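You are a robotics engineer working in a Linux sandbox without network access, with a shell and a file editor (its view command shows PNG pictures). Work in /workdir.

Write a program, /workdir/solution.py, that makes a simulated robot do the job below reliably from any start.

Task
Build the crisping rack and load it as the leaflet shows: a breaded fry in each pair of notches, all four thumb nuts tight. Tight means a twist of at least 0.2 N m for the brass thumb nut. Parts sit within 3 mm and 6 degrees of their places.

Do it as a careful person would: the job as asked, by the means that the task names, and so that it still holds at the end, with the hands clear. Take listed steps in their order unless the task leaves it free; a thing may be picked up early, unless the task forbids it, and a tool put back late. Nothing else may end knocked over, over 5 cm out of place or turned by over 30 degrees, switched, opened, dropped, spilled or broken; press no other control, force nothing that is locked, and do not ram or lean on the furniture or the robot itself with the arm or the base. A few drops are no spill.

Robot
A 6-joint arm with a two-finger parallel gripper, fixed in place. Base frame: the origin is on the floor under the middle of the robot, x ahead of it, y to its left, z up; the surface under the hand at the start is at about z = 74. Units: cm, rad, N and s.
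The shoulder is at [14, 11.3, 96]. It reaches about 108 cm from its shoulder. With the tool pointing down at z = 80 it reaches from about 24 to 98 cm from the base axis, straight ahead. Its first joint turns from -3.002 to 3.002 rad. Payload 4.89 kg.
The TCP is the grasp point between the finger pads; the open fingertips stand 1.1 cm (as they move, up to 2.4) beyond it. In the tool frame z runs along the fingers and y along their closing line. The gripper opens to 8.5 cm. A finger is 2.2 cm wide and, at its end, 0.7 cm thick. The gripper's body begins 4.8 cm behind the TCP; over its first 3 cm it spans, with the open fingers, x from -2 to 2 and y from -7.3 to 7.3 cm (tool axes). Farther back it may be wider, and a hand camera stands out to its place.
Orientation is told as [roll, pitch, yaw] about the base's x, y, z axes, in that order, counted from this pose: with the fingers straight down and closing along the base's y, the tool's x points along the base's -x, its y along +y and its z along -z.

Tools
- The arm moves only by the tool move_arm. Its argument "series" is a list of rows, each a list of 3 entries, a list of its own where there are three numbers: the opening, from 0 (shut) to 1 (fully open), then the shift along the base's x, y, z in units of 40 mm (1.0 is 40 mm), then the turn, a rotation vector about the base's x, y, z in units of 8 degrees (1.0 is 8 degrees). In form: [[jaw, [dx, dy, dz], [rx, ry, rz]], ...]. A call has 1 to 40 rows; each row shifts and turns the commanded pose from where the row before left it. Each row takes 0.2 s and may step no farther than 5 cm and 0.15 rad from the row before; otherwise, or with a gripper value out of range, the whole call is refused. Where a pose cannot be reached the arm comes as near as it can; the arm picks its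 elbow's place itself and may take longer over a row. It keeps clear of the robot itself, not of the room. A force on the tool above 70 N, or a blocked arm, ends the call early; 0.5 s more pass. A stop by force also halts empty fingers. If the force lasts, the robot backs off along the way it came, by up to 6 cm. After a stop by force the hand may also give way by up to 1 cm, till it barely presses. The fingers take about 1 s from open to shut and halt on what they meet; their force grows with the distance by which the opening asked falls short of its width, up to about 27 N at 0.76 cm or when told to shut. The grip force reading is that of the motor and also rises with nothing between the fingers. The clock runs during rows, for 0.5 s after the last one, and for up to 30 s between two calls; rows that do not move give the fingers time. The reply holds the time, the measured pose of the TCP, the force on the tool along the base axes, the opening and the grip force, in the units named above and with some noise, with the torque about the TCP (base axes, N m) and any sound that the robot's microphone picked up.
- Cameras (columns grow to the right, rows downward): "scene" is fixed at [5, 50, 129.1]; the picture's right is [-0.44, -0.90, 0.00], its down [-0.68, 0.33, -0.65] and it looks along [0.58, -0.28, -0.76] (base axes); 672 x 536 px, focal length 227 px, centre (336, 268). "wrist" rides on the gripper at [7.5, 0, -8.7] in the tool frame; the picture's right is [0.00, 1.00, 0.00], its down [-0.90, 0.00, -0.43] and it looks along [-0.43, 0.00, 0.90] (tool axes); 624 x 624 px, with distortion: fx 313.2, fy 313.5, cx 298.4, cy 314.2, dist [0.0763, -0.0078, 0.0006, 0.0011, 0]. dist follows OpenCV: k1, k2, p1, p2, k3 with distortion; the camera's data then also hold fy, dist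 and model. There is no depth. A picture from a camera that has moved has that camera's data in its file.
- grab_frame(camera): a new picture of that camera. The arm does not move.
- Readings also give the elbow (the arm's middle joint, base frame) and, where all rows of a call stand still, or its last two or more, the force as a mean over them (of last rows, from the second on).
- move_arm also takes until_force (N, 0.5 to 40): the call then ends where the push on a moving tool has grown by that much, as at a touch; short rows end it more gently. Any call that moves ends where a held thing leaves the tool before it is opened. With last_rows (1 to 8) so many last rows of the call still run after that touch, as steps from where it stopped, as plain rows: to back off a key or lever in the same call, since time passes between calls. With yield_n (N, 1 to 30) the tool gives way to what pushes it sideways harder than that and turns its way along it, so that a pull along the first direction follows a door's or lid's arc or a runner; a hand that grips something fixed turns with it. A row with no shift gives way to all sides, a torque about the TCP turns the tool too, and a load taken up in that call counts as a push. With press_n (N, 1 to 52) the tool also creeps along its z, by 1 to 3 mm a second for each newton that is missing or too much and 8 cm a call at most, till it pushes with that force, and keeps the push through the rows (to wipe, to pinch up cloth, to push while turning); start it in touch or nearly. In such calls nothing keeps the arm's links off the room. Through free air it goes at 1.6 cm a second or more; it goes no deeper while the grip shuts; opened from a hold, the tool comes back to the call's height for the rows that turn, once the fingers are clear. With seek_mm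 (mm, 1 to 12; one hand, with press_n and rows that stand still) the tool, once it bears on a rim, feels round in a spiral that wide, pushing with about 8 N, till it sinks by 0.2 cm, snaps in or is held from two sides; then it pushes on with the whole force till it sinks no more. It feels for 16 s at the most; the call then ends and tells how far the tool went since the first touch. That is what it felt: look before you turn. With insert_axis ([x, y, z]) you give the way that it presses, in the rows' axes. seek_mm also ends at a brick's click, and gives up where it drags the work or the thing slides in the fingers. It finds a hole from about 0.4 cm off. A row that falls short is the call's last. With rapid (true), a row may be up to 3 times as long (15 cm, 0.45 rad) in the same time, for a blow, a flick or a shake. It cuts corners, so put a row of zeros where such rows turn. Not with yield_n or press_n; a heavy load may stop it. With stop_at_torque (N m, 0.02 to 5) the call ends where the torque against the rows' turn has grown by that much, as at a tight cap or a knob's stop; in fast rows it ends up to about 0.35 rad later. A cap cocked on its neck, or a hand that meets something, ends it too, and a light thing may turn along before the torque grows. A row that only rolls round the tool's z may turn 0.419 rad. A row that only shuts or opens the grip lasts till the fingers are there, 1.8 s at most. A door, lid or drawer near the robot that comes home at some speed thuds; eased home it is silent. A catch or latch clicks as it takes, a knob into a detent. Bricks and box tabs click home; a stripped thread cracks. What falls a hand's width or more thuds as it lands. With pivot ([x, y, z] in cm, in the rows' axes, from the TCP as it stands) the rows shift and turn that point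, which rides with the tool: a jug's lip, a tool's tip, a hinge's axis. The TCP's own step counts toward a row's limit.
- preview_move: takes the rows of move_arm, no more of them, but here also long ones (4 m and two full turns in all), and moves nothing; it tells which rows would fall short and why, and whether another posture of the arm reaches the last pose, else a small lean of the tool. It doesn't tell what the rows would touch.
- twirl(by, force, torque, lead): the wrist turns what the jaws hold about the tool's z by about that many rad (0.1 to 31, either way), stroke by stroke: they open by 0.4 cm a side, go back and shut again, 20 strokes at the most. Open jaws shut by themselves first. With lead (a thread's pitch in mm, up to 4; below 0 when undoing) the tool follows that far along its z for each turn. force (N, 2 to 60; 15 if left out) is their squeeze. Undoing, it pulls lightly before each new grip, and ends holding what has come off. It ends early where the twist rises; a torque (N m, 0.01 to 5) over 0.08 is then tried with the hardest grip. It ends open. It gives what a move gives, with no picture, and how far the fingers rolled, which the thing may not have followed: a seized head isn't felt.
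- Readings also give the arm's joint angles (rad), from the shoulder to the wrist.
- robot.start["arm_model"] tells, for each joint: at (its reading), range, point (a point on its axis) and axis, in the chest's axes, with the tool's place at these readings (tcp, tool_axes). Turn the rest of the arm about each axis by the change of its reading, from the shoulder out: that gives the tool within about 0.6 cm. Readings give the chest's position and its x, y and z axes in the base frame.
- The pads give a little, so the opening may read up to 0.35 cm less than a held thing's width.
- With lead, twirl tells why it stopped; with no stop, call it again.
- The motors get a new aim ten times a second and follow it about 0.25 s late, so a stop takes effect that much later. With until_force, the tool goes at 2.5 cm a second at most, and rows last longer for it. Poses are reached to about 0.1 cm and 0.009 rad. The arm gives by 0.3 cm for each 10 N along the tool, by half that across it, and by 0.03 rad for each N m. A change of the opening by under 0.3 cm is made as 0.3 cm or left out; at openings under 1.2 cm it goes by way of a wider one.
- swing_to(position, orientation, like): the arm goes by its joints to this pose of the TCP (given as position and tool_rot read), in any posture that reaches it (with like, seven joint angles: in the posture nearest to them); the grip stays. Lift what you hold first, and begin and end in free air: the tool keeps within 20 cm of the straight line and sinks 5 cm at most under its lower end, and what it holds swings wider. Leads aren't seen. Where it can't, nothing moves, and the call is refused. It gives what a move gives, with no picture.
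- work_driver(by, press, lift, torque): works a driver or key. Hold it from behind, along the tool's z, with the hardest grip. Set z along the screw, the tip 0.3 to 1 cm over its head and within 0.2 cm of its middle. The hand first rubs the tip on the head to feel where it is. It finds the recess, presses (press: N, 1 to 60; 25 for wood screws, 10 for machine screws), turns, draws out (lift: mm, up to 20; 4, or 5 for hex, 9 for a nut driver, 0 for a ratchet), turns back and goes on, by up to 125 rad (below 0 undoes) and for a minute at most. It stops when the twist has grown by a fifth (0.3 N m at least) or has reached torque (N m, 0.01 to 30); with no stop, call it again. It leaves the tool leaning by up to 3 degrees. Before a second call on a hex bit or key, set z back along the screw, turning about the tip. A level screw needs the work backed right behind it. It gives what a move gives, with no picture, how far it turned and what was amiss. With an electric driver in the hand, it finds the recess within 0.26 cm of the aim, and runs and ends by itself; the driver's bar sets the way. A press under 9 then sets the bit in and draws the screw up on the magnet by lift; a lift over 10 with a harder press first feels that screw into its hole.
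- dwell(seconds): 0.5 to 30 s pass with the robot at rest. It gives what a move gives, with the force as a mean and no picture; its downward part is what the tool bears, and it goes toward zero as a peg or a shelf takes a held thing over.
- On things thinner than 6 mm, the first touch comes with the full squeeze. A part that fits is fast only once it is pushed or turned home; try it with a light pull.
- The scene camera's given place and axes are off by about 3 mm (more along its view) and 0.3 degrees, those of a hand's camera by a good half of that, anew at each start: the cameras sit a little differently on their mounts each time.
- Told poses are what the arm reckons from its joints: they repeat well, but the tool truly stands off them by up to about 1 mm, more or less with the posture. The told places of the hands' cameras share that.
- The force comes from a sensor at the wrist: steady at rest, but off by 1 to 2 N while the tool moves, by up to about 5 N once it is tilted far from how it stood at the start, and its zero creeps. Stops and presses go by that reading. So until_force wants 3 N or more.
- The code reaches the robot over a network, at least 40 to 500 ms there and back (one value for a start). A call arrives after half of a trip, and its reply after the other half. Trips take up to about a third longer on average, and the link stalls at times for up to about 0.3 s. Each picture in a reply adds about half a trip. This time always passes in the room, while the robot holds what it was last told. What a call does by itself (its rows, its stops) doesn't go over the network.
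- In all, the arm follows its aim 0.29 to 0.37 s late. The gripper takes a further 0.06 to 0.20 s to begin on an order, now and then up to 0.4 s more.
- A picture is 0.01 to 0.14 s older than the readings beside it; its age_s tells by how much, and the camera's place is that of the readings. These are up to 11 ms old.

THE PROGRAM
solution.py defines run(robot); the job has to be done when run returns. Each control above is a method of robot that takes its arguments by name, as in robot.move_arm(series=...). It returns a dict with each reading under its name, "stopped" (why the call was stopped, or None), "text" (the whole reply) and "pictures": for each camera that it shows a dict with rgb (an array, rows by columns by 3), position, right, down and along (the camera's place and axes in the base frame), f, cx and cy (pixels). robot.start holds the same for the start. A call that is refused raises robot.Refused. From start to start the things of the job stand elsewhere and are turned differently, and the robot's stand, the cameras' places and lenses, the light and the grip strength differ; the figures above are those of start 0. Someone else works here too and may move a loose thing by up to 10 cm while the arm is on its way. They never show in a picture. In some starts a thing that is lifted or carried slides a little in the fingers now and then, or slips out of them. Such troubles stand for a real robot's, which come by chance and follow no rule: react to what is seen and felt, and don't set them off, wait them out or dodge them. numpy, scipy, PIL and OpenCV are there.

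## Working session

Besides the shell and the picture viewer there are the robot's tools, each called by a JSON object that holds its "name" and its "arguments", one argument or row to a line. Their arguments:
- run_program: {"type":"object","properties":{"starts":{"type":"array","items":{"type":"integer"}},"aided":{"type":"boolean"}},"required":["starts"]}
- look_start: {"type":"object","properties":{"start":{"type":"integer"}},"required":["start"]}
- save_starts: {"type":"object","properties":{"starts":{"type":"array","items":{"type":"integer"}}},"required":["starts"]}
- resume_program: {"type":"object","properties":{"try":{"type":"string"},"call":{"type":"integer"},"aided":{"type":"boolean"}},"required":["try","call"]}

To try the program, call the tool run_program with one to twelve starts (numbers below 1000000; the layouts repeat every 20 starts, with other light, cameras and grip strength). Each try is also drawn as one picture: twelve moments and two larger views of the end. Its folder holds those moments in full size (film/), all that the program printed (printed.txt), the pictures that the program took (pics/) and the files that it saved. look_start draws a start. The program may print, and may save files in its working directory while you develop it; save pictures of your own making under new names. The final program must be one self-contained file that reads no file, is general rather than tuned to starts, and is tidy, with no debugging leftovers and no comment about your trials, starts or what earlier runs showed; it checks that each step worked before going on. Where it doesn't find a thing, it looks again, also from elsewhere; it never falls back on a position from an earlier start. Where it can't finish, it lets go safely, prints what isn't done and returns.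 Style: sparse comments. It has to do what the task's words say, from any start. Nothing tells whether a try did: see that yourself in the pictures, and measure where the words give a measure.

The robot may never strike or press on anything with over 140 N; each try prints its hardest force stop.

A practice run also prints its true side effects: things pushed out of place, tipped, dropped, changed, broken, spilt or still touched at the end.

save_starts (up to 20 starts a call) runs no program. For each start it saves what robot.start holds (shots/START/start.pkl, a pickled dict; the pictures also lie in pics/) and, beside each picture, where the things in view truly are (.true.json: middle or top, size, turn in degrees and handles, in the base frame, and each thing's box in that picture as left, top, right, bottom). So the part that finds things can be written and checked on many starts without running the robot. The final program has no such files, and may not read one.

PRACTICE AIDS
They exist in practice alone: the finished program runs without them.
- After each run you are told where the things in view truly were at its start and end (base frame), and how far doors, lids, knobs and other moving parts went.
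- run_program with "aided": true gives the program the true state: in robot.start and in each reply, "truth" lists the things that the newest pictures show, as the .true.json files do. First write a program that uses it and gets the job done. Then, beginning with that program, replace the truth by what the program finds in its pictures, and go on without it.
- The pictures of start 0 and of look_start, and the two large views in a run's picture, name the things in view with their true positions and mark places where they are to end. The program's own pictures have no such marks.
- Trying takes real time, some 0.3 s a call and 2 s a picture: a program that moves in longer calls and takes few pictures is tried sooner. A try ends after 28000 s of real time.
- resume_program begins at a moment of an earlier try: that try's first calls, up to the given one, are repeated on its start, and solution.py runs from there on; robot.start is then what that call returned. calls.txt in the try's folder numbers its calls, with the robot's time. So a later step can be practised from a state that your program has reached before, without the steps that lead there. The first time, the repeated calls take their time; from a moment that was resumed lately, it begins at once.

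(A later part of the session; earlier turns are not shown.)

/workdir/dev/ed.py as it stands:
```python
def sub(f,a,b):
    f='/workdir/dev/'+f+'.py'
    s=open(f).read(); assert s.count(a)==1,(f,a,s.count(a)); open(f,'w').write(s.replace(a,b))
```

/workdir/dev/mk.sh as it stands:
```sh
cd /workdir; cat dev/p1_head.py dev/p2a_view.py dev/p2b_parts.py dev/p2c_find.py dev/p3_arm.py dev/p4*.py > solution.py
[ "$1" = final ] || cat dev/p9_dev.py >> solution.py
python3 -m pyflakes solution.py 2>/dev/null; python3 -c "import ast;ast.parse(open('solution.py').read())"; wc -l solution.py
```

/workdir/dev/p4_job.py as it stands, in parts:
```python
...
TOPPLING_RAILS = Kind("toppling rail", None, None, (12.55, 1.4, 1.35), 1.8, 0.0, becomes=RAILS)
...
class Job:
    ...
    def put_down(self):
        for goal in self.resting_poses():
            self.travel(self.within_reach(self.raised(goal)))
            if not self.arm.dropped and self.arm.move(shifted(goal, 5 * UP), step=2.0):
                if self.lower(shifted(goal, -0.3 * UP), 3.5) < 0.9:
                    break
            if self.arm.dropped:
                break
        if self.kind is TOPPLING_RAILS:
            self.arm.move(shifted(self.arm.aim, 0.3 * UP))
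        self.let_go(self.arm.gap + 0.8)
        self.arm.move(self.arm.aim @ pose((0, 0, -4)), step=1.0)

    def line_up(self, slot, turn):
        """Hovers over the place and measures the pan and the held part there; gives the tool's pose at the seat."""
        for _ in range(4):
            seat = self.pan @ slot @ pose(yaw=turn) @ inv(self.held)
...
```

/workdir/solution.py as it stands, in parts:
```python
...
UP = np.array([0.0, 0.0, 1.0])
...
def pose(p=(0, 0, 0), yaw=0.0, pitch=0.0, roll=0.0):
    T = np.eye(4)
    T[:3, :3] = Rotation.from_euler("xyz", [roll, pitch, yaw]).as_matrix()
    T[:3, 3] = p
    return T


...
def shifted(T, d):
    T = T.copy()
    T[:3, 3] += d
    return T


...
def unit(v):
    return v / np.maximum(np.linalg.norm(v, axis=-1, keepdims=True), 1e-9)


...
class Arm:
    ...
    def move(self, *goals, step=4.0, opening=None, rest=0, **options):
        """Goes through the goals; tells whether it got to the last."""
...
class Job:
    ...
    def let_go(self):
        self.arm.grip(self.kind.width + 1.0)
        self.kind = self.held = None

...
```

```bash
cd /workdir; grep -n "DROP" runs/027_start8/log.txt; awk 'f;/DROP False/{f=1}' runs/027_start8/log.txt | cut -c1-230 | head -120
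```

```text
72:  DROP True
163:  DROP False
 < place -> False 
 > search rail
  #72 move_arm 2  t 162.1 [45.97, 43.33, 88.9] [0.002, 0.001, -0.775] F [0.5, -0.2, -0.5] gap 0.0 32.2 
  #73 move_arm 15  t 165.9 [48.74, 46.27, 95.06] [0.0, 0.004, 0.822] F [0.1, -0.3, 0.0] gap 8.47 0.1 
  #74 picture wrist
  TRUE notched rail [46.0, 43.4, 75.0] -46.0 90
  stock 6 of ffffffffrrsssstttt fallen rail<45.99 43.43 75.07|-0.000 0.006 -0.801>
 < search {'everywhere': True} -> True 
 = choose rail (<0.00 3.60 3.10|0.000 0.000 0.000>) -> (fallen rail<45.99 43.43 75.07|-0.000 0.006 -0.801> <0.00 3.60 3.10|0.000 0.000 0.000>) 
 > pick fallen rail<45.99 43.43 75.07|-0.000 0.006 -0.801> <0.00 3.60 3.10|0.000 0.000 0.000>
  #75 move_arm 3  t 170.3 [46.98, 44.46, 90.08] [0.0, 0.004, 0.821] F [0.6, 0.0, 0.4] gap 8.47 0.0 
  #76 picture wrist
  #77 move_arm 15  t 174.2 [47.02, 42.33, 90.13] [0.002, 0.002, -0.771] F [0.7, 0.3, 0.0] gap 8.47 0.0 
  #78 picture wrist
  = examine fallen rail<45.99 43.43 75.15|-0.000 0.001 -0.802> -> True 
  = close_in fallen rail<45.99 43.43 75.15|-0.000 0.001 -0.802> <0.00 3.60 3.10|0.000 0.000 0.000> -> grasp(-5.45 <45.99 43.43 77.52|0.000 0.000 -0.802> 3.3 toppling rail) 
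  #79 move_arm 2  t 179.1 [45.95, 43.42, 87.65] [0.0, 0.002, -0.803] F [1.6, -0.4, 0.4] gap 3.33 0.1 
  #80 move_arm 6  t 181.0 [45.94, 43.44, 79.66] [0.0, 0.002, -0.803] F [1.0, -0.3, -0.1] gap 3.33 0.0 
  #81 move_arm 5 {'until_force': 4.0} t 182.8 [45.92, 43.44, 77.53] [0.0, 0.002, -0.803] F [0.3, -0.3, 0.1] gap 3.33 0.0 
  = lower <45.99 43.43 77.52|0.000 0.000 -0.802> 4.00 -> 0.00 
  #82 move_arm 3  t 184.7 [45.92, 43.44, 77.55] [0.0, 0.002, -0.803] F [0.4, -0.6, 0.6] gap 1.78 42.6 
 < pick -> True 
 > put_down
  #83 move_arm 8  t 187.5 [45.96, 43.37, 90.49] [0.0, 0.002, -0.803] F [0.3, 0.0, -2.2] gap 1.78 42.3 
  #84 move_arm 34  t 195.1 [50.38, 48.13, 90.15] [0.922, -0.005, 2.355] F [0.6, 0.3, -1.4] gap 1.78 42.8 
  #85 move_arm 6  t 197.1 [50.45, 48.17, 81.8] [0.921, 0.0, 2.354] F [0.3, -0.6, -1.2] gap 1.78 42.9 
  #86 move_arm 11 {'until_force': 3.5} t 200.2 [50.41, 48.13, 76.84] [0.923, 0.002, 2.354] F [1.0, -0.3, 1.3] gap 1.78 42.5 stopped in row 11: the force on the tool changed by as much as was asked; the commanded pose now lies on t
  = lower <50.38 48.06 76.51|0.920 -0.001 2.356> 3.50 -> 0.33 
  #87 move_arm 1  t 201.1 [50.38, 48.12, 77.11] [0.922, 0.004, 2.354] F [0.5, -0.1, -1.4] gap 1.78 42.6 
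  #88 move_arm 3  t 202.8 [50.39, 48.11, 77.11] [0.922, 0.004, 2.354] F [0.7, -0.4, 0.5] gap 2.62 0.0 
  #89 move_arm 6  t 204.8 [52.67, 50.38, 79.54] [0.922, 0.004, 2.354] F [0.7, -0.1, 0.0] gap 2.62 0.0 
 < put_down -> None 
 > search rail
  #90 move_arm 7  t 206.9 [50.61, 48.2, 90.08] [0.922, 0.004, 2.354] F [1.1, -0.4, 0.1] gap 2.62 0.0 
  #91 move_arm 1  t 208.4 [50.61, 48.19, 91.3] [0.92, 0.004, 2.354] F [1.0, -0.2, -0.2] gap 8.5 0.1 
  #92 move_arm 22  t 213.5 [55.39, 53.36, 95.11] [0.0, 0.002, 0.822] F [1.2, -0.8, -0.7] gap 8.5 0.1 
  #93 picture wrist
  TRUE notched rail [48.2, 45.9, 75.0] 135.0 90
  stock 4 of ffffffffrrsssstttt fallen rail<48.25 46.02 75.01|-0.000 -0.004 2.352>
 < search {'everywhere': False} -> True 
 = choose rail (<0.00 3.60 3.10|0.000 0.000 0.000>) -> (fallen rail<48.25 46.02 75.01|-0.000 -0.004 2.352> <0.00 3.60 3.10|0.000 0.000 0.000>) 
 > pick fallen rail<48.25 46.02 75.01|-0.000 -0.004 2.352> <0.00 3.60 3.10|0.000 0.000 0.000>
  #94 move_arm 6  t 218.2 [49.34, 47.2, 90.05] [0.0, -0.002, 0.833] F [0.7, -0.3, 0.5] gap 8.5 0.2 
  #95 picture wrist
  #96 move_arm 15  t 222.2 [49.39, 45.01, 90.04] [0.003, 0.0, -0.773] F [0.4, -0.3, 0.2] gap 8.5 0.1 
  #97 picture wrist
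  = examine fallen rail<48.26 45.97 75.07|-0.000 -0.002 2.352> -> True 
  = close_in fallen rail<48.26 45.97 75.07|-0.000 -0.002 2.352> <0.00 3.60 3.10|0.000 0.000 0.000> -> grasp(-5.45 <48.26 45.97 77.44|0.000 0.000 -0.789> 3.3 toppling rail) 
  #98 move_arm 2  t 227.3 [48.3, 46.0, 87.64] [0.0, 0.0, -0.791] F [0.6, -0.7, -0.1] gap 3.33 0.1 
  #99 move_arm 6  t 229.3 [48.34, 46.02, 79.61] [0.0, 0.0, -0.791] F [0.9, -0.5, 0.8] gap 3.33 0.1 
  #100 move_arm 5 {'until_force': 4.0} t 231.0 [48.31, 46.03, 77.49] [0.0, 0.0, -0.791] F [0.6, -0.3, 0.6] gap 3.33 0.0 
  = lower <48.26 45.97 77.44|0.000 0.000 -0.789> 4.00 -> 0.00 
  #101 move_arm 3  t 232.9 [48.32, 46.03, 77.51] [0.0, 0.0, -0.791] F [0.7, 0.0, 0.7] gap 1.78 42.6 
 < pick -> True 
 > put_down
  #102 move_arm 8  t 235.7 [48.29, 45.99, 90.55] [0.0, 0.0, -0.791] F [0.7, -0.9, -1.7] gap 1.78 43.0 
  #103 move_arm 10  t 238.4 [50.4, 48.25, 90.17] [-0.923, 0.0, -0.784] F [1.0, -0.6, -0.5] gap 1.78 43.1 
  #104 move_arm 6  t 240.4 [50.38, 48.23, 81.81] [-0.923, 0.0, -0.784] F [1.1, -0.3, -0.7] gap 1.78 43.1 
  #105 move_arm 11 {'until_force': 3.5} t 243.6 [50.36, 48.21, 76.83] [-0.923, 0.0, -0.786] F [0.5, -0.3, 1.1] gap 1.78 42.9 stopped in row 11: the force on the tool changed by as much as was asked; the commanded pose now lies on 
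  = lower <50.35 48.12 76.53|-0.920 -0.001 -0.784> 3.50 -> 0.30 
  #106 move_arm 1  t 244.5 [50.34, 48.2, 77.09] [-0.922, 0.0, -0.784] F [0.9, 0.3, -0.9] gap 1.78 42.8 
  #107 move_arm 3  t 246.0 [50.34, 48.2, 77.09] [-0.922, 0.0, -0.784] F [1.2, 0.2, 0.0] gap 2.62 0.1 
  #108 move_arm 6  t 247.9 [52.63, 50.47, 79.49] [-0.922, 0.0, -0.784] F [0.9, -0.7, 0.7] gap 2.62 0.1 
 < put_down -> None 
 > search rail
  #109 move_arm 7  t 250.1 [50.58, 48.27, 90.1] [-0.922, 0.0, -0.784] F [1.1, -0.2, 0.1] gap 2.62 0.0 
  #110 move_arm 1  t 251.6 [50.57, 48.27, 91.32] [-0.922, 0.0, -0.784] F [1.2, -0.1, 0.1] gap 8.5 0.0 
  #111 move_arm 22  t 256.7 [55.34, 53.4, 95.01] [0.0, -0.003, 0.829] F [0.6, -1.0, -0.3] gap 8.5 0.0 
  #112 picture wrist
  stock 4 of ffffffffrrsssstttt fallen rail<48.21 46.07 75.03|-0.000 -0.004 2.356>
 < search {'everywhere': False} -> True 
 = choose rail (<0.00 3.60 3.10|0.000 0.000 0.000>) -> (fallen rail<48.21 46.07 75.03|-0.000 -0.004 2.356> <0.00 3.60 3.10|0.000 0.000 0.000>) 
 > pick fallen rail<48.21 46.07 75.03|-0.000 -0.004 2.356> <0.00 3.60 3.10|0.000 0.000 0.000>
  #113 move_arm 6  t 261.4 [49.3, 47.25, 90.09] [-0.002, -0.005, 0.829] F [0.8, -0.7, 0.1] gap 8.5 0.1 
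  #114 picture wrist
  #115 move_arm 15  t 265.3 [49.32, 45.02, 90.1] [0.005, 0.0, -0.764] F [0.4, 0.2, -0.3] gap 8.5 0.1 
  #116 picture wrist
  = examine fallen rail<48.21 46.06 75.19|-0.000 -0.004 2.357> -> True 
  = close_in fallen rail<48.21 46.06 75.19|-0.000 -0.004 2.357> <0.00 3.60 3.10|0.000 0.000 0.000> -> grasp(-5.45 <48.21 46.06 77.56|0.000 0.000 -0.785> 3.3 toppling rail) 
  #117 move_arm 2  t 270.9 [48.2, 46.11, 87.64] [0.0, 0.0, -0.783] F [1.2, -0.5, 0.5] gap 3.29 0.1 
  #118 move_arm 6  t 272.9 [48.27, 46.13, 79.69] [0.0, 0.0, -0.783] F [1.2, -0.5, 0.6] gap 3.29 0.1 
  #119 move_arm 5 {'until_force': 4.0} t 274.8 [48.26, 46.12, 77.59] [0.0, 0.0, -0.783] F [0.4, -0.4, 0.1] gap 3.29 0.1 
  = lower <48.21 46.06 77.56|0.000 0.000 -0.785> 4.00 -> 0.00 
  #120 move_arm 3  t 276.7 [48.26, 46.12, 77.58] [0.0, 0.0, -0.783] F [0.0, -0.6, 0.5] gap 1.78 42.1 
 < pick -> True 
 > put_down
  #121 move_arm 8  t 279.6 [48.2, 46.09, 90.49] [0.0, 0.0, -0.783] F [0.3, -1.2, -1.3] gap 1.78 43.2 
  #122 move_arm 10  t 282.3 [50.36, 48.13, 90.2] [-0.922, -0.005, -0.779] F [0.4, -0.2, -1.0] gap 1.78 43.1 
  #123 move_arm 6  t 284.2 [50.32, 48.09, 81.86] [-0.92, -0.005, -0.779] F [1.1, -0.1, -0.8] gap 1.78 42.3 
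  #124 move_arm 11 {'until_force': 3.5} t 287.4 [50.37, 48.08, 76.86] [-0.923, -0.004, -0.779] F [0.9, 0.2, 1.4] gap 1.78 42.5 stopped in row 11: the force on the tool changed by as much as was asked; the commanded pose now lies o
  = lower <50.32 48.11 76.50|-0.920 -0.002 -0.783> 3.50 -> 0.36 
  #125 move_arm 1  t 288.3 [50.36, 48.1, 77.14] [-0.922, -0.003, -0.778] F [1.3, 0.4, -0.9] gap 1.78 42.8 
  #126 move_arm 3  t 290.0 [50.36, 48.09, 77.13] [-0.923, -0.004, -0.778] F [1.3, 0.3, 0.4] gap 2.62 0.0 
  #127 move_arm 6  t 292.0 [52.58, 50.44, 79.54] [-0.922, -0.003, -0.778] F [1.1, 0.2, 0.5] gap 2.62 0.1 
 < put_down -> None 
 > search rail
  #128 move_arm 7  t 294.1 [50.55, 48.16, 90.11] [-0.922, -0.003, -0.778] F [1.3, -0.3, -0.4] gap 2.62 0.0 
  #129 move_arm 1  t 295.6 [50.55, 48.17, 91.28] [-0.92, -0.003, -0.778] F [0.9, -0.1, -0.6] gap 8.5 0.0 
  #130 move_arm 22  t 300.8 [55.35, 53.34, 95.0] [-0.002, -0.002, 0.824] F [0.4, -0.9, 0.4] gap 8.5 0.0 
  #131 picture wrist
  stock 4 of ffffffffrrsssstttt fallen rail<48.23 45.94 75.00|-0.000 -0.004 2.360>
 < search {'everywhere': False} -> True 
 = choose rail (<0.00 3.60 3.10|0.000 0.000 0.000>) -> (fallen rail<48.23 45.94 75.00|-0.000 -0.004 2.360> <0.00 3.60 3.10|0.000 0.000 0.000>) 
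 > pick fallen rail<48.23 45.94 75.00|-0.000 -0.004 2.360> <0.00 3.60 3.10|0.000 0.000 0.000>
  #132 move_arm 6  t 305.6 [49.26, 46.99, 90.05] [0.002, 0.0, 0.831] F [1.6, -0.5, 0.1] gap 8.5 0.0 
  #133 picture wrist
  #134 move_arm 15  t 309.5 [49.34, 44.89, 90.04] [0.003, 0.002, -0.768] F [1.1, -0.5, -0.3] gap 8.5 0.0 
  #135 picture wrist
  = examine fallen rail<48.23 45.91 75.13|-0.000 -0.003 2.360> -> True 
  = close_in fallen rail<48.23 45.91 75.13|-0.000 -0.003 2.360> <0.00 3.60 3.10|0.000 0.000 0.000> -> grasp(-5.45 <48.23 45.91 77.50|0.000 0.000 -0.782> 3.3 toppling rail) 
  #136 move_arm 2  t 315.0 [48.24, 45.87, 87.64] [0.002, 0.002, -0.784] F [1.4, -0.3, 0.5] gap 3.33 0.1 
  #137 move_arm 6  t 316.9 [48.23, 45.87, 79.66] [0.0, 0.002, -0.784] F [0.7, -0.9, 0.1] gap 3.33 0.0 
  #138 move_arm 5 {'until_force': 4.0} t 318.6 [48.28, 45.9, 77.53] [0.002, 0.002, -0.784] F [1.0, -0.5, -0.2] gap 3.33 0.1 
  = lower <48.23 45.91 77.50|0.000 0.000 -0.782> 4.00 -> 0.00 
  #139 move_arm 3  t 320.6 [48.28, 45.9, 77.54] [0.002, 0.002, -0.784] F [1.2, -0.6, 0.0] gap 1.78 42.2 
 < pick -> True 
 > put_down
  #140 move_arm 8  t 323.4 [48.21, 45.88, 90.47] [0.0, 0.002, -0.784] F [0.6, -0.9, -1.6] gap 1.78 42.7 
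  #141 move_arm 10  t 326.2 [50.31, 48.05, 90.16] [-0.921, 0.002, -0.782] F [1.7, -0.7, -0.9] gap 1.78 43.2 
  #142 move_arm 6  t 328.1 [50.4, 48.11, 81.82] [-0.92, 0.001, -0.784] F [1.8, -1.2, -0.9] gap 1.78 42.9 
```

```bash
cd /workdir; cat dev/show.py; cat dev/off.py; cat dev/p2b_parts.py; grep -n "def hand_boxes" -A14 dev/p2a_view.py
```

```text
exec(open('/workdir/dev/lib.py').read()); exec(open('/workdir/dev/loglib.py').read())
# usage: show.py cols run:call[:x,y,z[:halfpx]] ...
ims=[]
for a in sys.argv[2:]:
    p=a.split(':'); v=view_at(p[0],int(p[1]))[0]; im=canvas(v,1)
    if len(p)>2:
        c=v.project(np.array([float(x) for x in p[2].split(',')])); h=int(p[3]) if len(p)>3 else 60
        im=cv2.resize(cv2.getRectSubPix(im,(2*h,2*h),tuple(map(float,c))),(480,480),interpolation=cv2.INTER_CUBIC)
    else: im=cv2.resize(im,(480,480),interpolation=cv2.INTER_AREA)
    cv2.putText(im,p[0][4:]+' #'+p[1],(5,18),0,0.6,(0,255,0),1); ims.append(im)
sheet(ims,int(sys.argv[1]))
exec(open('/workdir/dev/lib.py').read()); exec(open('/workdir/dev/loglib.py').read())
for _f in sorted(glob.glob('/workdir/dev/p[34]*.py')): exec(compile(open(_f).read(),_f,'exec'))
class Fake:
    def __init__(s,n): s.start=pickle.load(open(f'/workdir/shots/{n%20}/start.pkl','rb'))
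def job_of(run):
    j=Job(Fake(int(run.split('start')[1]))); j.mount,j.pan,j.camera=cal(run)
    V=[view_at(run,p[0])[0] for p in pics(run)[:9]]
    j.leaflet=find_leaflet(V)
    for v in V: j.take_stock(v)
    return j


POSTS = list(itertools.product((-11.5, 11.5), (-3.6, 3.6)))
POST_TOP = 11.3
NOTCHES = (-6.6, -2.2, 2.2, 6.6)


def pan_outlines():
    tube = [[su * (12.81 + r * np.cos(t)), sv * (6.81 + r * np.sin(t)), 1.6 + 0.25 * np.sin(e)]
            for su, sv in itertools.product((-1, 1), repeat=2) for t in np.linspace(0, np.pi / 2, 7)
            for e in np.linspace(-1.2, 1.2, 9) for r in [1.45 + 0.25 * np.cos(e)]]
    return [Outline(np.array(tube), fall(BLUE), 0.04, 240, keep)
            for keep in (lambda P, eye: np.abs(P[:, 0]) < 13.9, lambda P, eye: np.abs(P[:, 0]) >= 13.9)]


def rail_outlines():
    def lead_in(c):
        def open_above(P, eye):
            exit_at = P[:, 0] + 0.4 * (eye[0] - P[:, 0]) / (eye[2] - P[:, 2])
            return (np.abs(P[:, 1]) < 0.65) & (np.abs(exit_at - c) < 1.3)
        return Outline(box((c - 1.05, c + 1.05), (-0.7, 0.7), [0.5]), fall(LIGHT, -LIGHT), 0.015, 20, open_above)

    ends = [-10.55] + [c + d for c in NOTCHES for d in (-1.42, 1.42)] + [10.55]
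    outlines = [lead_in(c) for c in NOTCHES]
    for span in zip(ends[::2], ends[1::2]):
        outlines.append(Outline(box(span, (-0.7, 0.7), [0.9]), fall(LIGHT, -LIGHT), 0.015, 20,
                                lambda P, eye: np.abs(P[:, 0]) < 10.3))
    for u in (-11.5, 11.5):
        outlines.append(Outline(ring(1.05, 0.9, (u, 0)), fall(LIGHT, -LIGHT), 0.015, 20,
                                lambda P, eye: np.abs(P[:, 0]) > 10.8))
        outlines.append(Outline(ring(0.36, 0.76, (u, 0)), fall(-LIGHT), 0.05, 16))
    return outlines


def fallen_rail_outlines():
    """A rail on its side, with its teeth towards y."""
    notch = [(-1.42, 0.9), (-1.05, 0.5), (-1.05, -0.1), (1.05, -0.1), (1.05, 0.5), (1.42, 0.9)]
    teeth = [(-10.6, 0.9)] + [(c + x, y) for c in NOTCHES for x, y in notch] + [(10.6, 0.9)]
    ends = [Line([(u + 1.05 * np.sin(a), y, 1.05 * np.cos(a)) for a in (-0.9, -0.3, 0.3, 0.9)], 0.3)
            for u in (-11.5, 11.5) for y in (-0.9, 0.9)]
    return [Line([(x, y, 0.7) for x, y in teeth], 0.25), Line(box((-10.6, 10.6), [-0.9], [0.7]), 0.6)] + ends


class NotchSides(Outline):
    """The borders of the notches' sides, which are duller than a rail's level faces."""

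    def __init__(self):
        super().__init__(None, fall(-LIGHT), 0.02, 6)

    def trace(self, eye, T):
        u, _, z = apply(inv(T), eye)
        borders = []
        for c, side in itertools.product(NOTCHES, (-1, 1)):
            behind = side * (u - c) - 1.05
            if behind < 0.65 * z:
                low = -0.1 if behind < 0 else 0.5
                borders += [(c + 1.42 * side, 0.9, side), (c + 1.05 * side, low, -side)]
        across = np.linspace(-0.5, 0.5, self.samples)
        return (np.array([(x, y, h) for x, h, _ in borders for y in across]),
                np.array([(0.0, way, 0.0) for _, _, way in borders for _ in across]))


def barrel(radius, height):
    return np.r_[ring(radius, -height / 2), ring(radius, height / 2)]


def tipped_nut_outlines(tilt):
    """The borders of a nut's disc and hub, with its top tipped towards x."""
    tipped = pose(pitch=tilt)

    def border(own, other, samples):
        def beside_other(P, eye):
            x, y, z = apply(inv(tipped), P + np.linspace(-3, 3, 61)[:, None, None] * unit(eye - P)).T
            return ~((np.hypot(x, y) < other[0]) & (other[1] < z) & (z < other[2])).any(1)
        corners = apply(tipped, np.r_[ring(own[0], own[1]), ring(own[0], own[2])])
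        return Outline(corners, lambda *sides: np.maximum(fade(YELLOW)(*sides), fall(LIGHT)(*sides)), 0.04, samples,
                       beside_other, 0.12)

    disc, hub = (1.32, -0.17, 0.73), (0.71, -0.73, -0.17)
    hole = [Outline(apply(tipped, ring(0.31, 0.78)), fall(-LIGHT), 0.04, 24)] * (tilt < 1)
    return [border(disc, hub, 48), border(hub, disc, 48)] + hole


def fry_corners():
    section = np.array([(0.83, 0.61), (0.55, 0.89), (-0.55, 0.89), (-0.83, 0.61)])
    section = np.r_[section, -section]
    return np.concatenate([np.c_[np.full(8, side * x), size * section]
                           for side in (-1, 1) for x, size in ((5.06, 1.0), (5.47, 0.69))])


PAN = pan_outlines()
RAIL = rail_outlines()
FALLEN_RAIL = fallen_rail_outlines()
UPTURNED_RAIL = [Line(box((-10.6, 10.6), [y], [0.9]), 0.7) for y in (-0.7, 0.7)] + RAIL[-4:]
HELD_RAIL = [NotchSides(), Outline(box((-10.5, 10.5), (-0.7, 0.7), [0.9]), fall(LIGHT, -LIGHT), 0.015, 80,
                                   lambda P, eye: (np.abs(np.abs(np.abs(P[:, 0]) - 4.4) - 2.2) > 1.5) & (P[:, 0] * eye[0] > 0))]
SPACER = [Outline(barrel(0.93, 4.0), fade(RED), 0.03, 40, rough=0.08),
          Outline(ring(0.95, 2.0), fall(RED, LIGHT), 0.025, 36),
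          Outline(ring(0.38, 1.88), fall(-LIGHT), 0.04, 16, rough=0.08)]
FALLEN_SPACER = [Outline(barrel(0.93, 4.0)[:, ::-1], fade(RED), 0.03, 60, rough=0.1)]
NUT = [Outline(ring(1.38, 0.78), fall(YELLOW, LIGHT), 0.025, 48, rough=0.07),
       Outline(ring(0.31, 0.78), fall(-LIGHT), 0.04, 24)]
UPTURNED_NUT = [Outline(ring(1.38, 0.22), fall(YELLOW, LIGHT), 0.025, 48, rough=0.07),
                Outline(ring(0.43, 0.78), fall(-LIGHT), 0.04, 24)]
FRY = [Outline(fry_corners(), fade(YELLOW), 0.02, 60, lambda P, eye: np.abs(P[:, 0]) < 4.7, 0.13),
       Outline(fry_corners(), fade(YELLOW), 0.02, 300, lambda P, eye: np.abs(P[:, 0]) > 4.9, 0.13)]
FLAT = np.array([0.6, 0.6, 0, 0, 0, 0.1])
SLOPING = np.array([0.6, 0.6, 0.6, 0, 0.06, 0.05])


def calibrate(views, pan):
    """The hand camera's error on its mount, and the pan's pose, from views of the pan's rim."""
    mount_error, arm_error = [0.15, 0.15, 0.25] + [0.003] * 3, [0.03] * 3 + [0.0006] * 3
    spread = np.array(mount_error + [0.5, 0.5, 0, 0, 0, 0.03] + arm_error * len(views))
    x = np.zeros(len(spread))

    def misses(y):
        for view, own in zip(views, y[12:].reshape(-1, 6)):
            view.remount(nudge(y[:6] + own))
        return np.concatenate([e.misses(pan @ nudge(y[6:12])) for e in edges])

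    for reach in (7, 4, 2, 2):
        edges = [Edges(view, PAN, pan @ nudge(x[6:12]), reach) for view in views]
        x = settle(misses, edges, x, spread, reach)
    weights = np.concatenate([e.weights for e in edges])
    return nudge(x[:6]), pan @ nudge(x[6:12]), weights @ (np.abs(misses(x)) < 0.9) / max(len(weights), 1)
12:def hand_boxes(gap):
13-    """Fingers, linkage and palm as (x, y, z) ranges in the tool frame."""
14-    g, tip = gap / 2, tip_reach(gap)
15-    half = [((-1.1, 1.1), (g, g + 0.75), (tip - 1.0, tip)),
16-            ((-1.1, 1.1), (g, g + 1.4), (tip - 4.2, tip - 0.6)),
17-            ((-1.4, 1.4), (g, g + 3.1), (tip - 6.0, tip - 4.2)),
18-            ((-2.0, 2.0), (min(g, 2.5), 7.3), (-7.8, tip - 6.0)),
19-            ((-2.0, 2.0), (0.0, 3.0), (-7.8, -4.8))]
20-    return half + [(x, (-y[1], -y[0]), z) for x, y, z in half]
21-
22-
23-LIGHT = np.array([1.0, 1.0, 1.0]) / 3
24-BLUE = np.array([-1.0, 0.0, 1.0])
25-RED = np.array([1.0, -1.0, 0.0])
26-YELLOW = np.array([0.0, 1.0, -1.0])
```

```bash
cd /workdir; cat > /tmp/e.py <<'E'
exec(open('/workdir/dev/ed.py').read())
sub('p4_job','''        if self.kind is TOPPLING_RAILS:
            self.arm.move(shifted(self.arm.aim, 0.3 * UP))
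        self.let_go(self.arm.gap + 0.8)
        self.arm.move(self.arm.aim @ pose((0, 0, -4)), step=1.0)
''','''        if self.kind is TOPPLING_RAILS:
            # The lower finger slides out level from under the rail, and the upper one draws it over.
            self.let_go(self.arm.gap + 0.5)
            self.arm.move(shifted(self.arm.aim, 0.2 * UP - 2.5 * unit(self.arm.aim[:3, 2] * (1, 1, 0))), step=0.4)
        else:
            self.let_go(self.arm.gap + 0.8)
        self.arm.move(self.arm.aim @ pose((0, 0, -4)), step=1.0)
''')
E
python3 /tmp/e.py; sh dev/mk.sh; cat dev/exp8.py >> solution.py; python3 dev/rec2.py 027 2 4 5
```

```text
1564 solution.py
2 R 
  DROP F S SLIP S SLIP S [0.00] R ok R 
  DROP F S [0.19] R ok R SLIP 
  DROP T review S (ex) (x) R ok
4 R 
  DROP F R ok R 
  DROP T S [0.32] S [0.30] S SLIP S [0.24] S [0.30] S [0.28] S [0.27] S SLIP S [0.26] S [0.37] S [0.25] S [0.24] S [0.30] S [0.30] R ok
5 R 
  DROP T Y [0.29] R ok R 
  DROP F R ok R 
  DROP T review S (ex) (x) R ok
```

{"name": "run_program", "arguments": {
  "starts": [8,0,15,9],
  "aided": true
}}

```text
start 8: the program ran to its end; ended at 498 s after 240 calls; force stops 0; side effects: none; picture: runs/028_start8/film.png
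truly, at the start (base frame, cm): drip pan middle [78.9, 27.1, 79.6], turned -45.0 degrees; notched rail middle [41.9, 36.1, 74.9], turned -41.0 degrees; rack spacer middle [64.5, 22.1, 76.0], turned -125.0 degrees; notched rail middle [46.0, 43.4, 74.9], turned -41.0 degrees; rack spacer middle [37.9, 32.8, 76.0], turned -166.0 degrees; notched rail middle [50.5, 47.3, 74.9], turned -47.0 degrees; rack spacer middle [49.5, 62.2, 76.0], turned 155.0 degrees; notched rail middle [58.7, 48.2, 74.9], turned -53.0 degrees; rack spacer middle [62.7, 65.0, 76.0], turned 98.0 degrees; breaded fry middle [85.3, -1.5, 75.3], turned -34.0 degrees; breaded fry middle [89.5, -4.6, 75.3], turned -38.0 degrees; breaded fry middle [93.7, -7.6, 75.3], turned -35.0 degrees; breaded fry middle [97.9, -10.7, 75.3], turned -39.0 degrees; breaded fry middle [93.1, 9.3, 75.3], turned -37.0 degrees; breaded fry middle [97.3, 6.3, 75.3], turned -33.0 degrees; breaded fry middle [101.5, 3.2, 75.3], turned -38.0 degrees
truly, at the end (base frame, cm): drip pan middle [78.9, 27.1, 79.6], turned -45.0 degrees; notched rail middle [50.4, 50.0, 74.9], turned -45.0 degrees; rack spacer middle [68.1, 32.5, 80.0], turned -95.0 degrees; notched rail middle [81.5, 29.6, 82.9], turned -45.0 degrees; rack spacer middle [84.5, 16.4, 80.0], turned -157.0 degrees; notched rail middle [81.5, 29.6, 77.1], turned -45.0 degrees; rack spacer middle [89.6, 21.5, 80.0], turned 156.0 degrees; notched rail middle [76.4, 24.5, 77.1], turned -45.0 degrees; rack spacer middle [73.2, 37.7, 80.0], turned 99.0 degrees; breaded fry middle [80.5, 25.5, 77.9], turned -45.0 degrees; breaded fry middle [77.3, 28.5, 77.9], turned -45.0 degrees; breaded fry middle [74.2, 31.7, 77.9], turned -45.0 degrees; breaded fry middle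 [97.9, -10.7, 75.3], turned -39.0 degrees; breaded fry middle [83.6, 22.3, 77.9], turned -45.0 degrees; breaded fry middle [97.3, 6.3, 75.3], turned -33.0 degrees; breaded fry middle [101.5, 3.2, 75.3], turned -38.0 degrees
Not done: 2 of the upper rails, 4 of the thumb nuts, 4 of the upper fries

start 0: the program ran to its end; ended at 485 s after 236 calls; force stops 0; side effects: none; picture: runs/028_start0/film.png
truly, at the start (base frame, cm): drip pan middle [54.5, 25.3, 79.6], turned -40.0 degrees; notched rail middle [17.3, 33.2, 74.9], turned -36.0 degrees; rack spacer middle [28.9, 49.4, 76.0], turned 177.0 degrees; notched rail middle [22.3, 37.1, 74.9], turned -46.0 degrees; rack spacer middle [33.9, 62.7, 76.0], turned 103.0 degrees; notched rail middle [26.5, 41.9, 74.9], turned -35.0 degrees; rack spacer middle [52.3, 48.1, 76.0], turned -71.0 degrees; notched rail middle [43.4, 57.4, 74.9], turned -121.0 degrees; rack spacer middle [28.8, 21.3, 76.0], turned 179.0 degrees; breaded fry middle [67.8, 0.8, 75.3], turned -47.0 degrees; breaded fry middle [71.2, -3.2, 75.3], turned -51.0 degrees; breaded fry middle [74.5, -7.1, 75.3], turned -48.0 degrees; breaded fry middle [77.9, -11.1, 75.3], turned -52.0 degrees; breaded fry middle [78.0, 9.5, 75.3], turned -50.0 degrees; breaded fry middle [81.3, 5.5, 75.3], turned -46.0 degrees; breaded fry middle [84.7, 1.6, 75.3], turned -51.0 degrees
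truly, at the end (base frame, cm): drip pan middle [54.5, 25.3, 79.6], turned -40.0 degrees; notched rail middle [52.1, 22.5, 77.1], turned -40.0 degrees; rack spacer middle [48.1, 35.5, 80.0], turned 161.0 degrees; notched rail middle [22.3, 37.1, 74.9], turned -46.0 degrees; rack spacer middle [65.6, 20.6, 80.0], turned 93.0 degrees; notched rail middle [56.9, 28.1, 77.1], turned -40.0 degrees; rack spacer middle [52.3, 48.1, 76.0], turned -71.0 degrees; notched rail middle [51.3, 50.0, 74.9], turned -133.0 degrees; rack spacer middle [43.3, 29.9, 80.0], turned -153.0 degrees; breaded fry middle [56.1, 23.9, 77.9], turned -40.0 degrees; breaded fry middle [49.4, 29.5, 77.9], turned -40.0 degrees; breaded fry middle [74.5, -7.1, 75.3], turned -48.0 degrees; breaded fry middle [77.9, -11.1, 75.3], turned -52.0 degrees; breaded fry middle [59.5, 20.9, 77.9], turned -40.0 degrees; breaded fry middle [52.8, 26.7, 77.9], turned -41.0 degrees; breaded fry middle [84.7, 1.6, 75.3], turned -51.0 degrees
Stopped: no spacer is to be seen where the hand can take it
Not done: 1 of the spacers, 2 of the upper rails, 4 of the thumb nuts, 4 of the upper fries

start 15: the program ran to its end; ended at 675 s after 309 calls; force stops 0; side effects: none; picture: runs/028_start15/film.png
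truly, at the start (base frame, cm): drip pan middle [63.7, 21.6, 79.6], turned -48.0 degrees; notched rail middle [25.9, 29.8, 74.9], turned -46.0 degrees; rack spacer middle [59.9, 43.7, 76.0], turned 19.0 degrees; notched rail middle [31.6, 32.7, 74.9], turned -48.0 degrees; rack spacer middle [55.4, 40.8, 76.0], turned -79.0 degrees; notched rail middle [37.4, 37.3, 74.9], turned -37.0 degrees; rack spacer middle [40.4, 56.4, 76.0], turned -50.0 degrees; notched rail middle [42.0, 44.8, 74.9], turned -34.0 degrees; rack spacer middle [43.9, 20.3, 76.0], turned -98.0 degrees; breaded fry middle [74.1, -5.3, 75.3], turned -32.0 degrees; breaded fry middle [78.4, -8.2, 75.3], turned -36.0 degrees; breaded fry middle [82.7, -11.1, 75.3], turned -33.0 degrees; breaded fry middle [86.9, -14.1, 75.3], turned -37.0 degrees; breaded fry middle [81.7, 5.8, 75.3], turned -35.0 degrees; breaded fry middle [85.9, 2.9, 75.3], turned -31.0 degrees; breaded fry middle [90.2, -0.1, 75.3], turned -36.0 degrees
truly, at the end (base frame, cm): drip pan middle [63.7, 21.6, 79.6], turned -48.0 degrees; notched rail middle [74.2, 25.6, 76.3], turned -37.0 degrees; rack spacer middle [74.0, 15.4, 80.0], turned 31.0 degrees; notched rail middle [66.4, 24.0, 82.9], turned -48.0 degrees; rack spacer middle [58.6, 32.5, 80.0], turned -69.0 degrees; notched rail middle [61.0, 19.1, 77.1], turned -48.0 degrees; rack spacer middle [68.7, 10.6, 80.0], turned -53.0 degrees; notched rail middle [66.4, 24.0, 77.1], turned -48.0 degrees; rack spacer middle [53.2, 27.7, 80.0], turned -71.0 degrees; breaded fry middle [65.2, 19.9, 77.9], turned -48.0 degrees; breaded fry middle [78.4, -8.2, 75.3], turned -36.0 degrees; breaded fry middle [82.7, -11.1, 75.3], turned -33.0 degrees; breaded fry middle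 [86.9, -14.1, 75.3], turned -37.0 degrees; breaded fry middle [68.1, 16.7, 77.9], turned -48.0 degrees; breaded fry middle [62.2, 23.1, 77.9], turned -48.0 degrees; breaded fry middle [59.2, 26.4, 77.9], turned -47.0 degrees
Not done: 2 of the upper rails, 4 of the thumb nuts, 4 of the upper fries

start 9: the program ran to its end; ended at 538 s after 246 calls; force stops 0; side effects: none; picture: runs/028_start9/film.png
truly, at the start (base frame, cm): drip pan middle [52.8, 29.6, 79.6], turned -45.0 degrees; notched rail middle [17.0, 39.8, 74.9], turned -56.0 degrees; rack spacer middle [53.4, 46.5, 76.0], turned -175.0 degrees; notched rail middle [21.4, 45.6, 74.9], turned -47.0 degrees; rack spacer middle [45.0, 54.6, 76.0], turned -133.0 degrees; notched rail middle [49.7, 67.5, 74.9], turned 44.0 degrees; rack spacer middle [30.6, 66.5, 76.0], turned 41.0 degrees; notched rail middle [33.3, 53.1, 74.9], turned -39.0 degrees; rack spacer middle [31.6, 41.4, 76.0], turned -129.0 degrees; breaded fry middle [65.5, 10.0, 75.3], turned -53.0 degrees; breaded fry middle [68.5, 5.8, 75.3], turned -57.0 degrees; breaded fry middle [71.5, 1.5, 75.3], turned -54.0 degrees; breaded fry middle [74.5, -2.7, 75.3], turned -58.0 degrees; breaded fry middle [76.4, 17.8, 75.3], turned -56.0 degrees; breaded fry middle [79.4, 13.5, 75.3], turned -52.0 degrees; breaded fry middle [82.4, 9.3, 75.3], turned -57.0 degrees
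truly, at the end (base frame, cm): drip pan middle [52.8, 29.6, 79.6], turned -45.0 degrees; notched rail middle [55.4, 32.2, 82.9], turned 136.0 degrees; rack spacer middle [47.2, 40.2, 80.0], turned -146.0 degrees; notched rail middle [50.3, 27.1, 77.1], turned 136.0 degrees; rack spacer middle [63.6, 24.1, 80.0], turned -133.0 degrees; notched rail middle [44.5, 21.9, 75.4], turned 141.0 degrees; rack spacer middle [58.5, 18.9, 80.0], turned 24.0 degrees; notched rail middle [55.3, 32.2, 77.1], turned -44.0 degrees; rack spacer middle [42.1, 35.1, 80.0], turned -128.0 degrees; breaded fry middle [57.6, 24.9, 77.9], turned -44.0 degrees; breaded fry middle [51.4, 31.2, 77.9], turned -45.0 degrees; breaded fry middle [71.5, 1.5, 75.3], turned -54.0 degrees; breaded fry middle [74.5, -2.7, 75.3], turned -58.0 degrees; breaded fry middle [54.5, 28.0, 77.9], turned -44.0 degrees; breaded fry middle [48.2, 34.2, 77.9], turned -44.0 degrees; breaded fry middle [82.4, 9.3, 75.3], turned -57.0 degrees
Not done: 2 of the upper rails, 4 of the thumb nuts, 4 of the upper fries
```

```bash
cd /workdir; python3 dev/rec2.py 028; grep -n "choose spacer\|close_in\|examine\|stock.*<" runs/028_start0/log.txt | cut -c1-220 | tail -50
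```

```text
0 R 
  DROP F R ok R SLIP 
  DROP T R ok (x)
15 R 
  DROP F S [0.31] R ok R 
  DROP F S [0.29] R ok R 
  DROP T review D (ex) (x) R ok
8 R 
  DROP T Y [0.35] R ok R 
  DROP F R ok R 
  DROP T Y [0.35] review R ok
9 R 
  DROP T Y [0.30] R ok R 
  DROP F S [0.27] R ok R 
  DROP T review R ok
60:  = close_in rail<43.28 57.48 74.90|0.000 0.000 1.029> <0.00 -3.60 3.10|0.000 0.000 0.000> -> grasp(-4.80 <43.28 57.48 76.72|0.000 0.000 1.029> 2.9 rail) 
86:  = close_in rail<26.49 41.95 74.90|0.000 0.000 -0.614> <0.00 -3.60 3.10|0.000 0.000 0.000> -> grasp(-4.38 <26.49 41.95 76.72|0.000 0.000 -0.614> 2.9 rail) 
122:  = close_in rail<22.20 37.11 74.90|0.000 0.000 -0.803> <0.00 3.60 3.10|0.000 0.000 0.000> -> grasp(-4.38 <22.20 37.11 76.72|0.000 0.000 2.339> 2.9 rail) 
156:  = close_in rail<17.26 33.21 74.90|0.000 0.000 -0.620> <0.00 3.60 3.10|0.000 0.000 0.000> -> grasp(-4.39 <17.26 33.21 76.72|0.000 0.000 -0.620> 2.9 rail) 
192:  = close_in fry<77.90 9.53 75.30|0.000 0.000 0.689> <-6.60 0.00 3.90|0.000 0.000 1.571> -> grasp(-5.39 <77.90 9.53 77.17|0.000 0.000 0.689> 3.3 fry) 
229:  = close_in fry<67.70 0.83 75.30|0.000 0.000 0.736> <-2.20 0.00 3.90|0.000 0.000 1.571> -> grasp(-5.38 <67.70 0.83 77.17|0.000 0.000 0.736> 3.3 fry) 
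266:  = close_in fry<81.26 5.56 75.30|0.000 0.000 0.760> <2.20 0.00 3.90|0.000 0.000 1.571> -> grasp(-5.40 <81.26 5.56 77.17|0.000 0.000 0.760> 3.3 fry) 
303:  = close_in fry<71.09 -3.14 75.30|0.000 0.000 0.667> <6.60 0.00 3.90|0.000 0.000 1.571> -> grasp(-5.43 <71.09 -3.14 77.17|0.000 0.000 0.667> 3.3 fry) 
335: = choose spacer (<-11.50 -3.60 6.00|0.000 0.000 0.000> <-11.50 3.60 6.00|0.000 0.000 0.000> <11.50 -3.60 6.00|0.000 0.000 0.000> <11.50 3.60 6.00|0.000 0.000 0.000>) -> (spacer<28.78 21.33 76.00|0.000 0.000 0.000> <
340:  = close_in spacer<28.75 21.37 76.00|0.000 0.000 -0.007> <11.50 3.60 6.00|0.000 0.000 0.000> -> grasp(-5.93 <28.75 21.37 77.82|0.000 0.000 0.255> 3.4 spacer) 
371: = choose spacer (<-11.50 -3.60 6.00|0.000 0.000 0.000> <-11.50 3.60 6.00|0.000 0.000 0.000> <11.50 -3.60 6.00|0.000 0.000 0.000>) -> (spacer<28.81 49.36 76.00|0.000 0.000 0.000> <11.50 -3.60 6.00|0.000 0.000 0.000>)
376:  = close_in spacer<28.82 49.44 76.00|0.000 0.000 0.000> <11.50 -3.60 6.00|0.000 0.000 0.000> -> grasp(-5.94 <28.82 49.44 77.82|0.000 0.000 0.785> 3.4 spacer) 
407: = choose spacer (<-11.50 -3.60 6.00|0.000 0.000 0.000> <-11.50 3.60 6.00|0.000 0.000 0.000>) -> (spacer<33.81 62.75 76.00|0.000 0.000 0.000> <-11.50 -3.60 6.00|0.000 0.000 0.000>) 
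412:  = close_in spacer<33.81 62.78 76.00|0.000 0.000 0.000> <-11.50 -3.60 6.00|0.000 0.000 0.000> -> grasp(-5.83 <33.81 62.78 77.82|0.000 0.000 1.047> 3.4 spacer) 
443: = choose spacer (<-11.50 3.60 6.00|0.000 0.000 0.000>) -> (spacer<52.26 48.17 76.00|0.000 0.000 0.000> <-11.50 3.60 6.00|0.000 0.000 0.000>) 
448:  = close_in spacer<52.26 48.17 76.00|0.000 0.000 0.001> <-11.50 3.60 6.00|0.000 0.000 0.000> -> grasp(-2.94 <52.26 48.17 77.82|0.000 0.000 0.786> 3.4 spacer) 
462: = choose spacer (<-11.50 3.60 6.00|0.000 0.000 0.000>) -> (None None) 
475:  stock 7 of ffffrrtttt fallen spacer<53.14 48.77 74.95|0.000 0.000 0.786>
477: = choose spacer (<-11.50 3.60 6.00|0.000 0.000 0.000>) -> (None None) 
490:  stock 7 of ffffrrtttt fallen spacer<53.20 48.78 74.95|0.000 0.000 0.789>
```

```bash
cd /workdir; sed -n 120,152p runs/028_start0/log.txt | cut -c1-200;  sed -n 443,462p runs/028_start0/log.txt | cut -c1-250; for r in 028_start15 027_start2 027_start5 028_start9; do echo == $r; grep -n "DROP\|TRUE notched\|examine\|stock.*<" runs/$r/log.txt | tail -12 | cut -c1-200; done
```

```text
  #47 picture wrist
  stock 3 of ffffffffrrrsssstttt
  = close_in rail<22.20 37.11 74.90|0.000 0.000 -0.803> <0.00 3.60 3.10|0.000 0.000 0.000> -> grasp(-4.38 <22.20 37.11 76.72|0.000 0.000 2.339> 2.9 rail) 
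  #48 move_arm 7  t 106.7 [22.25, 37.18, 79.22] [0.004, 0.002, 2.34] F [0.5, -1.1, 0.8] gap 2.85 0.1 
  #49 move_arm 6 {'until_force': 4.0} t 108.6 [22.28, 37.17, 76.72] [0.002, 0.002, 2.34] F [0.8, -0.1, 1.5] gap 2.85 0.1 
  = lower <22.20 37.11 76.72|0.000 0.000 2.339> 4.00 -> 0.00 
  #50 move_arm 3  t 110.7 [22.28, 37.17, 76.72] [0.002, 0.002, 2.34] F [0.8, 0.0, 1.6] gap 1.41 26.8 
 < pick -> True 
 > place <0.00 3.60 3.10|0.000 0.000 0.000>
  #51 move_arm 8  t 112.2 [22.2, 37.12, 83.7] [0.0, 0.002, 2.34] F [0.2, -0.6, 0.2] gap 0.0 21.6 stopped in row 5: the held thing left the tool; the commanded pose is now the measured one
  #52 move_arm 4  t 113.8 [22.19, 37.12, 89.24] [0.002, 0.002, 2.34] F [0.5, -0.3, 0.1] gap 0.0 21.6 
  #53 move_arm 28  t 120.1 [54.86, 32.22, 89.24] [-0.002, 0.001, -0.969] F [0.4, 0.1, 0.6] gap 0.0 21.8 
  #54 move_arm 3  t 122.2 [54.85, 32.22, 89.24] [-0.002, 0.001, -0.969] F [0.4, 0.1, 0.8] gap 5.04 0.1 
  #55 move_arm 1  t 123.2 [54.79, 32.21, 92.22] [0.0, 0.001, -0.969] F [0.6, -0.3, 0.4] gap 5.04 0.0 
  #56 move_arm 3  t 125.3 [54.8, 32.22, 92.21] [-0.002, 0.001, -0.969] F [0.2, -0.3, 0.4] gap 0.0 22.1 
  DROP True
 < place -> False 
 > search rail
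  #57 move_arm 15  t 129.1 [58.19, 34.36, 95.06] [-0.001, 0.002, 0.583] F [0.5, -0.4, 0.4] gap 8.48 0.0 
  #58 picture wrist
  stock 1 of ffffffffrrsssstttt
  #59 move_arm 21  t 137.1 [54.81, 32.13, 102.05] [0.0, 0.007, 2.984] F [1.4, 0.0, 0.0] gap 8.48 0.1 
  #60 picture wrist
  stock 5 of ffffffffrrsssstttt
  #61 move_arm 19  t 146.1 [46.15, 50.65, 104.06] [0.004, 0.0, 0.902] F [0.8, -0.2, 0.3] gap 8.48 0.0 
  #62 picture wrist
  stock 3 of ffffffffrrsssstttt
  #63 move_arm 9  t 153.6 [31.43, 32.05, 104.01] [0.004, -0.002, 0.902] F [0.7, -0.1, 0.9] gap 8.48 0.0 
  #64 picture wrist
  stock 9 of ffffffffrrrsssstttt
 < search {'everywhere': True} -> True 
 = choose rail (<0.00 3.60 3.10|0.000 0.000 0.000>) -> (rail<17.19 33.20 74.90|0.000 0.000 2.522> <0.00 3.60 3.10|0.000 0.000 0.000>) 
 > pick rail<17.19 33.20 74.90|0.000 0.000 2.522> <0.00 3.60 3.10|0.000 0.000 0.000>
 = choose spacer (<-11.50 3.60 6.00|0.000 0.000 0.000>) -> (spacer<52.26 48.17 76.00|0.000 0.000 0.000> <-11.50 3.60 6.00|0.000 0.000 0.000>) 
 > pick spacer<52.26 48.17 76.00|0.000 0.000 0.000> <-11.50 3.60 6.00|0.000 0.000 0.000>
  #173 move_arm 12  t 369.6 [52.25, 48.19, 88.87] [-0.003, 0.002, 0.79] F [0.7, 0.3, 0.7] gap 3.39 0.0 
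  #174 picture wrist
  stock 1 of ffffrrstttt
  = close_in spacer<52.26 48.17 76.00|0.000 0.000 0.001> <-11.50 3.60 6.00|0.000 0.000 0.000> -> grasp(-2.94 <52.26 48.17 77.82|0.000 0.000 0.786> 3.4 spacer) 
  #175 move_arm 5  t 371.7 [52.27, 48.19, 81.45] [-0.003, 0.002, 0.79] F [1.1, 0.3, 1.7] gap 3.39 0.3 
  #176 move_arm 8 {'until_force': 4.0} t 374.3 [52.29, 48.21, 78.14] [-0.002, 0.002, 0.79] F [1.0, 0.0, 2.2] gap 3.39 0.1 stopped in row 8: the force on the tool changed by as much as was asked; the commanded pose now lies on the row's line, as far a
  = lower <52.26 48.17 77.82|0.000 0.000 0.786> 4.00 -> 0.32 
 < pick -> False 
 > search spacer
  #177 move_arm 7  t 376.4 [52.24, 48.17, 88.9] [-0.003, 0.0, 0.79] F [0.4, -0.7, 0.6] gap 3.39 0.1 
  #178 move_arm 5  t 378.2 [55.01, 51.05, 94.98] [0.005, 0.004, 0.808] F [0.5, -0.4, 1.3] gap 8.51 0.1 
  #179 picture wrist
  stock 1 of ffffrrtttt
  #180 move_arm 21  t 383.6 [52.23, 48.2, 101.94] [-0.002, 0.0, -3.077] F [0.9, 0.1, 1.3] gap 8.51 0.0 
  #181 picture wrist
  stock 3 of ffffrrtttt
 < search {'everywhere': False} -> False 
 = choose spacer (<-11.50 3.60 6.00|0.000 0.000 0.000>) -> (None None) 
== 028_start15
166:  DROP False
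172:  TRUE notched rail [33.8, 35.5, 75.0] -38.0 90
173:  stock 4 of ffffffffrrsssstttt fallen rail<33.88 35.46 75.01|0.000 0.006 -0.668>
181:  = examine fallen rail<33.89 35.46 75.03|0.000 0.001 -0.670> -> True 
204:  TRUE notched rail [40.9, 44.2, 74.9] 30.0 0
223:   TRUE notched rail [61.0, 19.1, 87.3] -48.0 0
248: TRUE notched rail [61.0, 19.1, 77.1] -48.0 0
564:  DROP True
569:  TRUE notched rail [74.2, 25.6, 76.3] -37.0 139
595:  stock 5 of ffffrtttt upturned rail<73.78 24.98 76.43|0.002 0.093 -0.646>
704:  = examine upturned rail<73.78 24.98 76.43|0.002 0.093 -0.646> -> False 
755: TRUE notched rail [66.4, 24.0, 82.9] -48.0 0
== 027_start2
221:  DROP False
226:  TRUE notched rail [22.1, 32.1, 75.0] -55.0 90
227:  stock 6 of ffffffffrrsssstttt fallen rail<22.05 32.03 75.03|-0.000 -0.003 -0.961>
235:  = examine fallen rail<22.06 32.04 74.94|0.001 -0.003 -0.963> -> True 
258:  TRUE notched rail [44.5, 36.9, 75.4] -135.0 55
280:   TRUE notched rail [52.0, 21.9, 87.4] 137.0 0
293: TRUE notched rail [52.1, 21.9, 77.1] 137.0 0
610:  DROP True
615:  TRUE notched rail [35.4, 51.6, 74.9] -46.0 0
622:  stock 3 of ffffrtttt fallen rail<44.21 37.13 75.47|-0.000 0.012 -2.348>
658:  = examine fallen rail<44.21 37.13 75.47|-0.000 0.012 -2.348> -> False 
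697: TRUE notched rail [57.0, 27.1, 82.9] 137.0 0
== 027_start5
106:  TRUE notched rail [29.7, 44.8, 74.9] 135.0 0
125:   TRUE notched rail [58.4, 29.0, 87.4] -43.0 0
138: TRUE notched rail [58.5, 29.0, 77.1] -43.0 0
162:  DROP False
168:  TRUE notched rail [30.8, 45.7, 74.9] 131.0 0
187:   TRUE notched rail [53.6, 23.7, 87.4] 137.0 0
200: TRUE notched rail [53.6, 23.7, 77.1] 137.0 0
516:  DROP True
521:  TRUE notched rail [44.1, 21.2, 76.3] -25.0 131
526:  stock 4 of ffffrtttt fallen rail<44.25 21.40 75.70|0.000 -0.065 -0.435>
627:  = examine fallen rail<44.25 21.40 75.70|0.000 -0.065 -0.435> -> False 
666: TRUE notched rail [58.4, 29.0, 82.9] -43.0 0
== 028_start9
139: TRUE notched rail [55.3, 32.2, 77.1] -44.0 0
163:  DROP False
169:  TRUE notched rail [17.6, 40.2, 75.0] -58.0 90
170:  stock 4 of ffffffffrrsssstttt fallen rail<17.63 40.23 75.07|0.000 0.002 -1.009>
178:  = examine fallen rail<17.63 40.24 74.99|-0.000 -0.004 -1.011> -> True 
201:  TRUE notched rail [29.7, 54.7, 74.9] 151.0 0
220:   TRUE notched rail [50.4, 27.1, 87.4] 135.0 0
233: TRUE notched rail [50.3, 27.1, 77.1] 136.0 0
549:  DROP True
554:  TRUE notched rail [44.5, 21.9, 75.4] 141.0 140
558:  stock 5 of ffffrtttt upturned rail<44.90 22.30 75.09|0.000 0.009 -0.683>
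612: TRUE notched rail [55.4, 32.2, 82.9] 136.0 0
```

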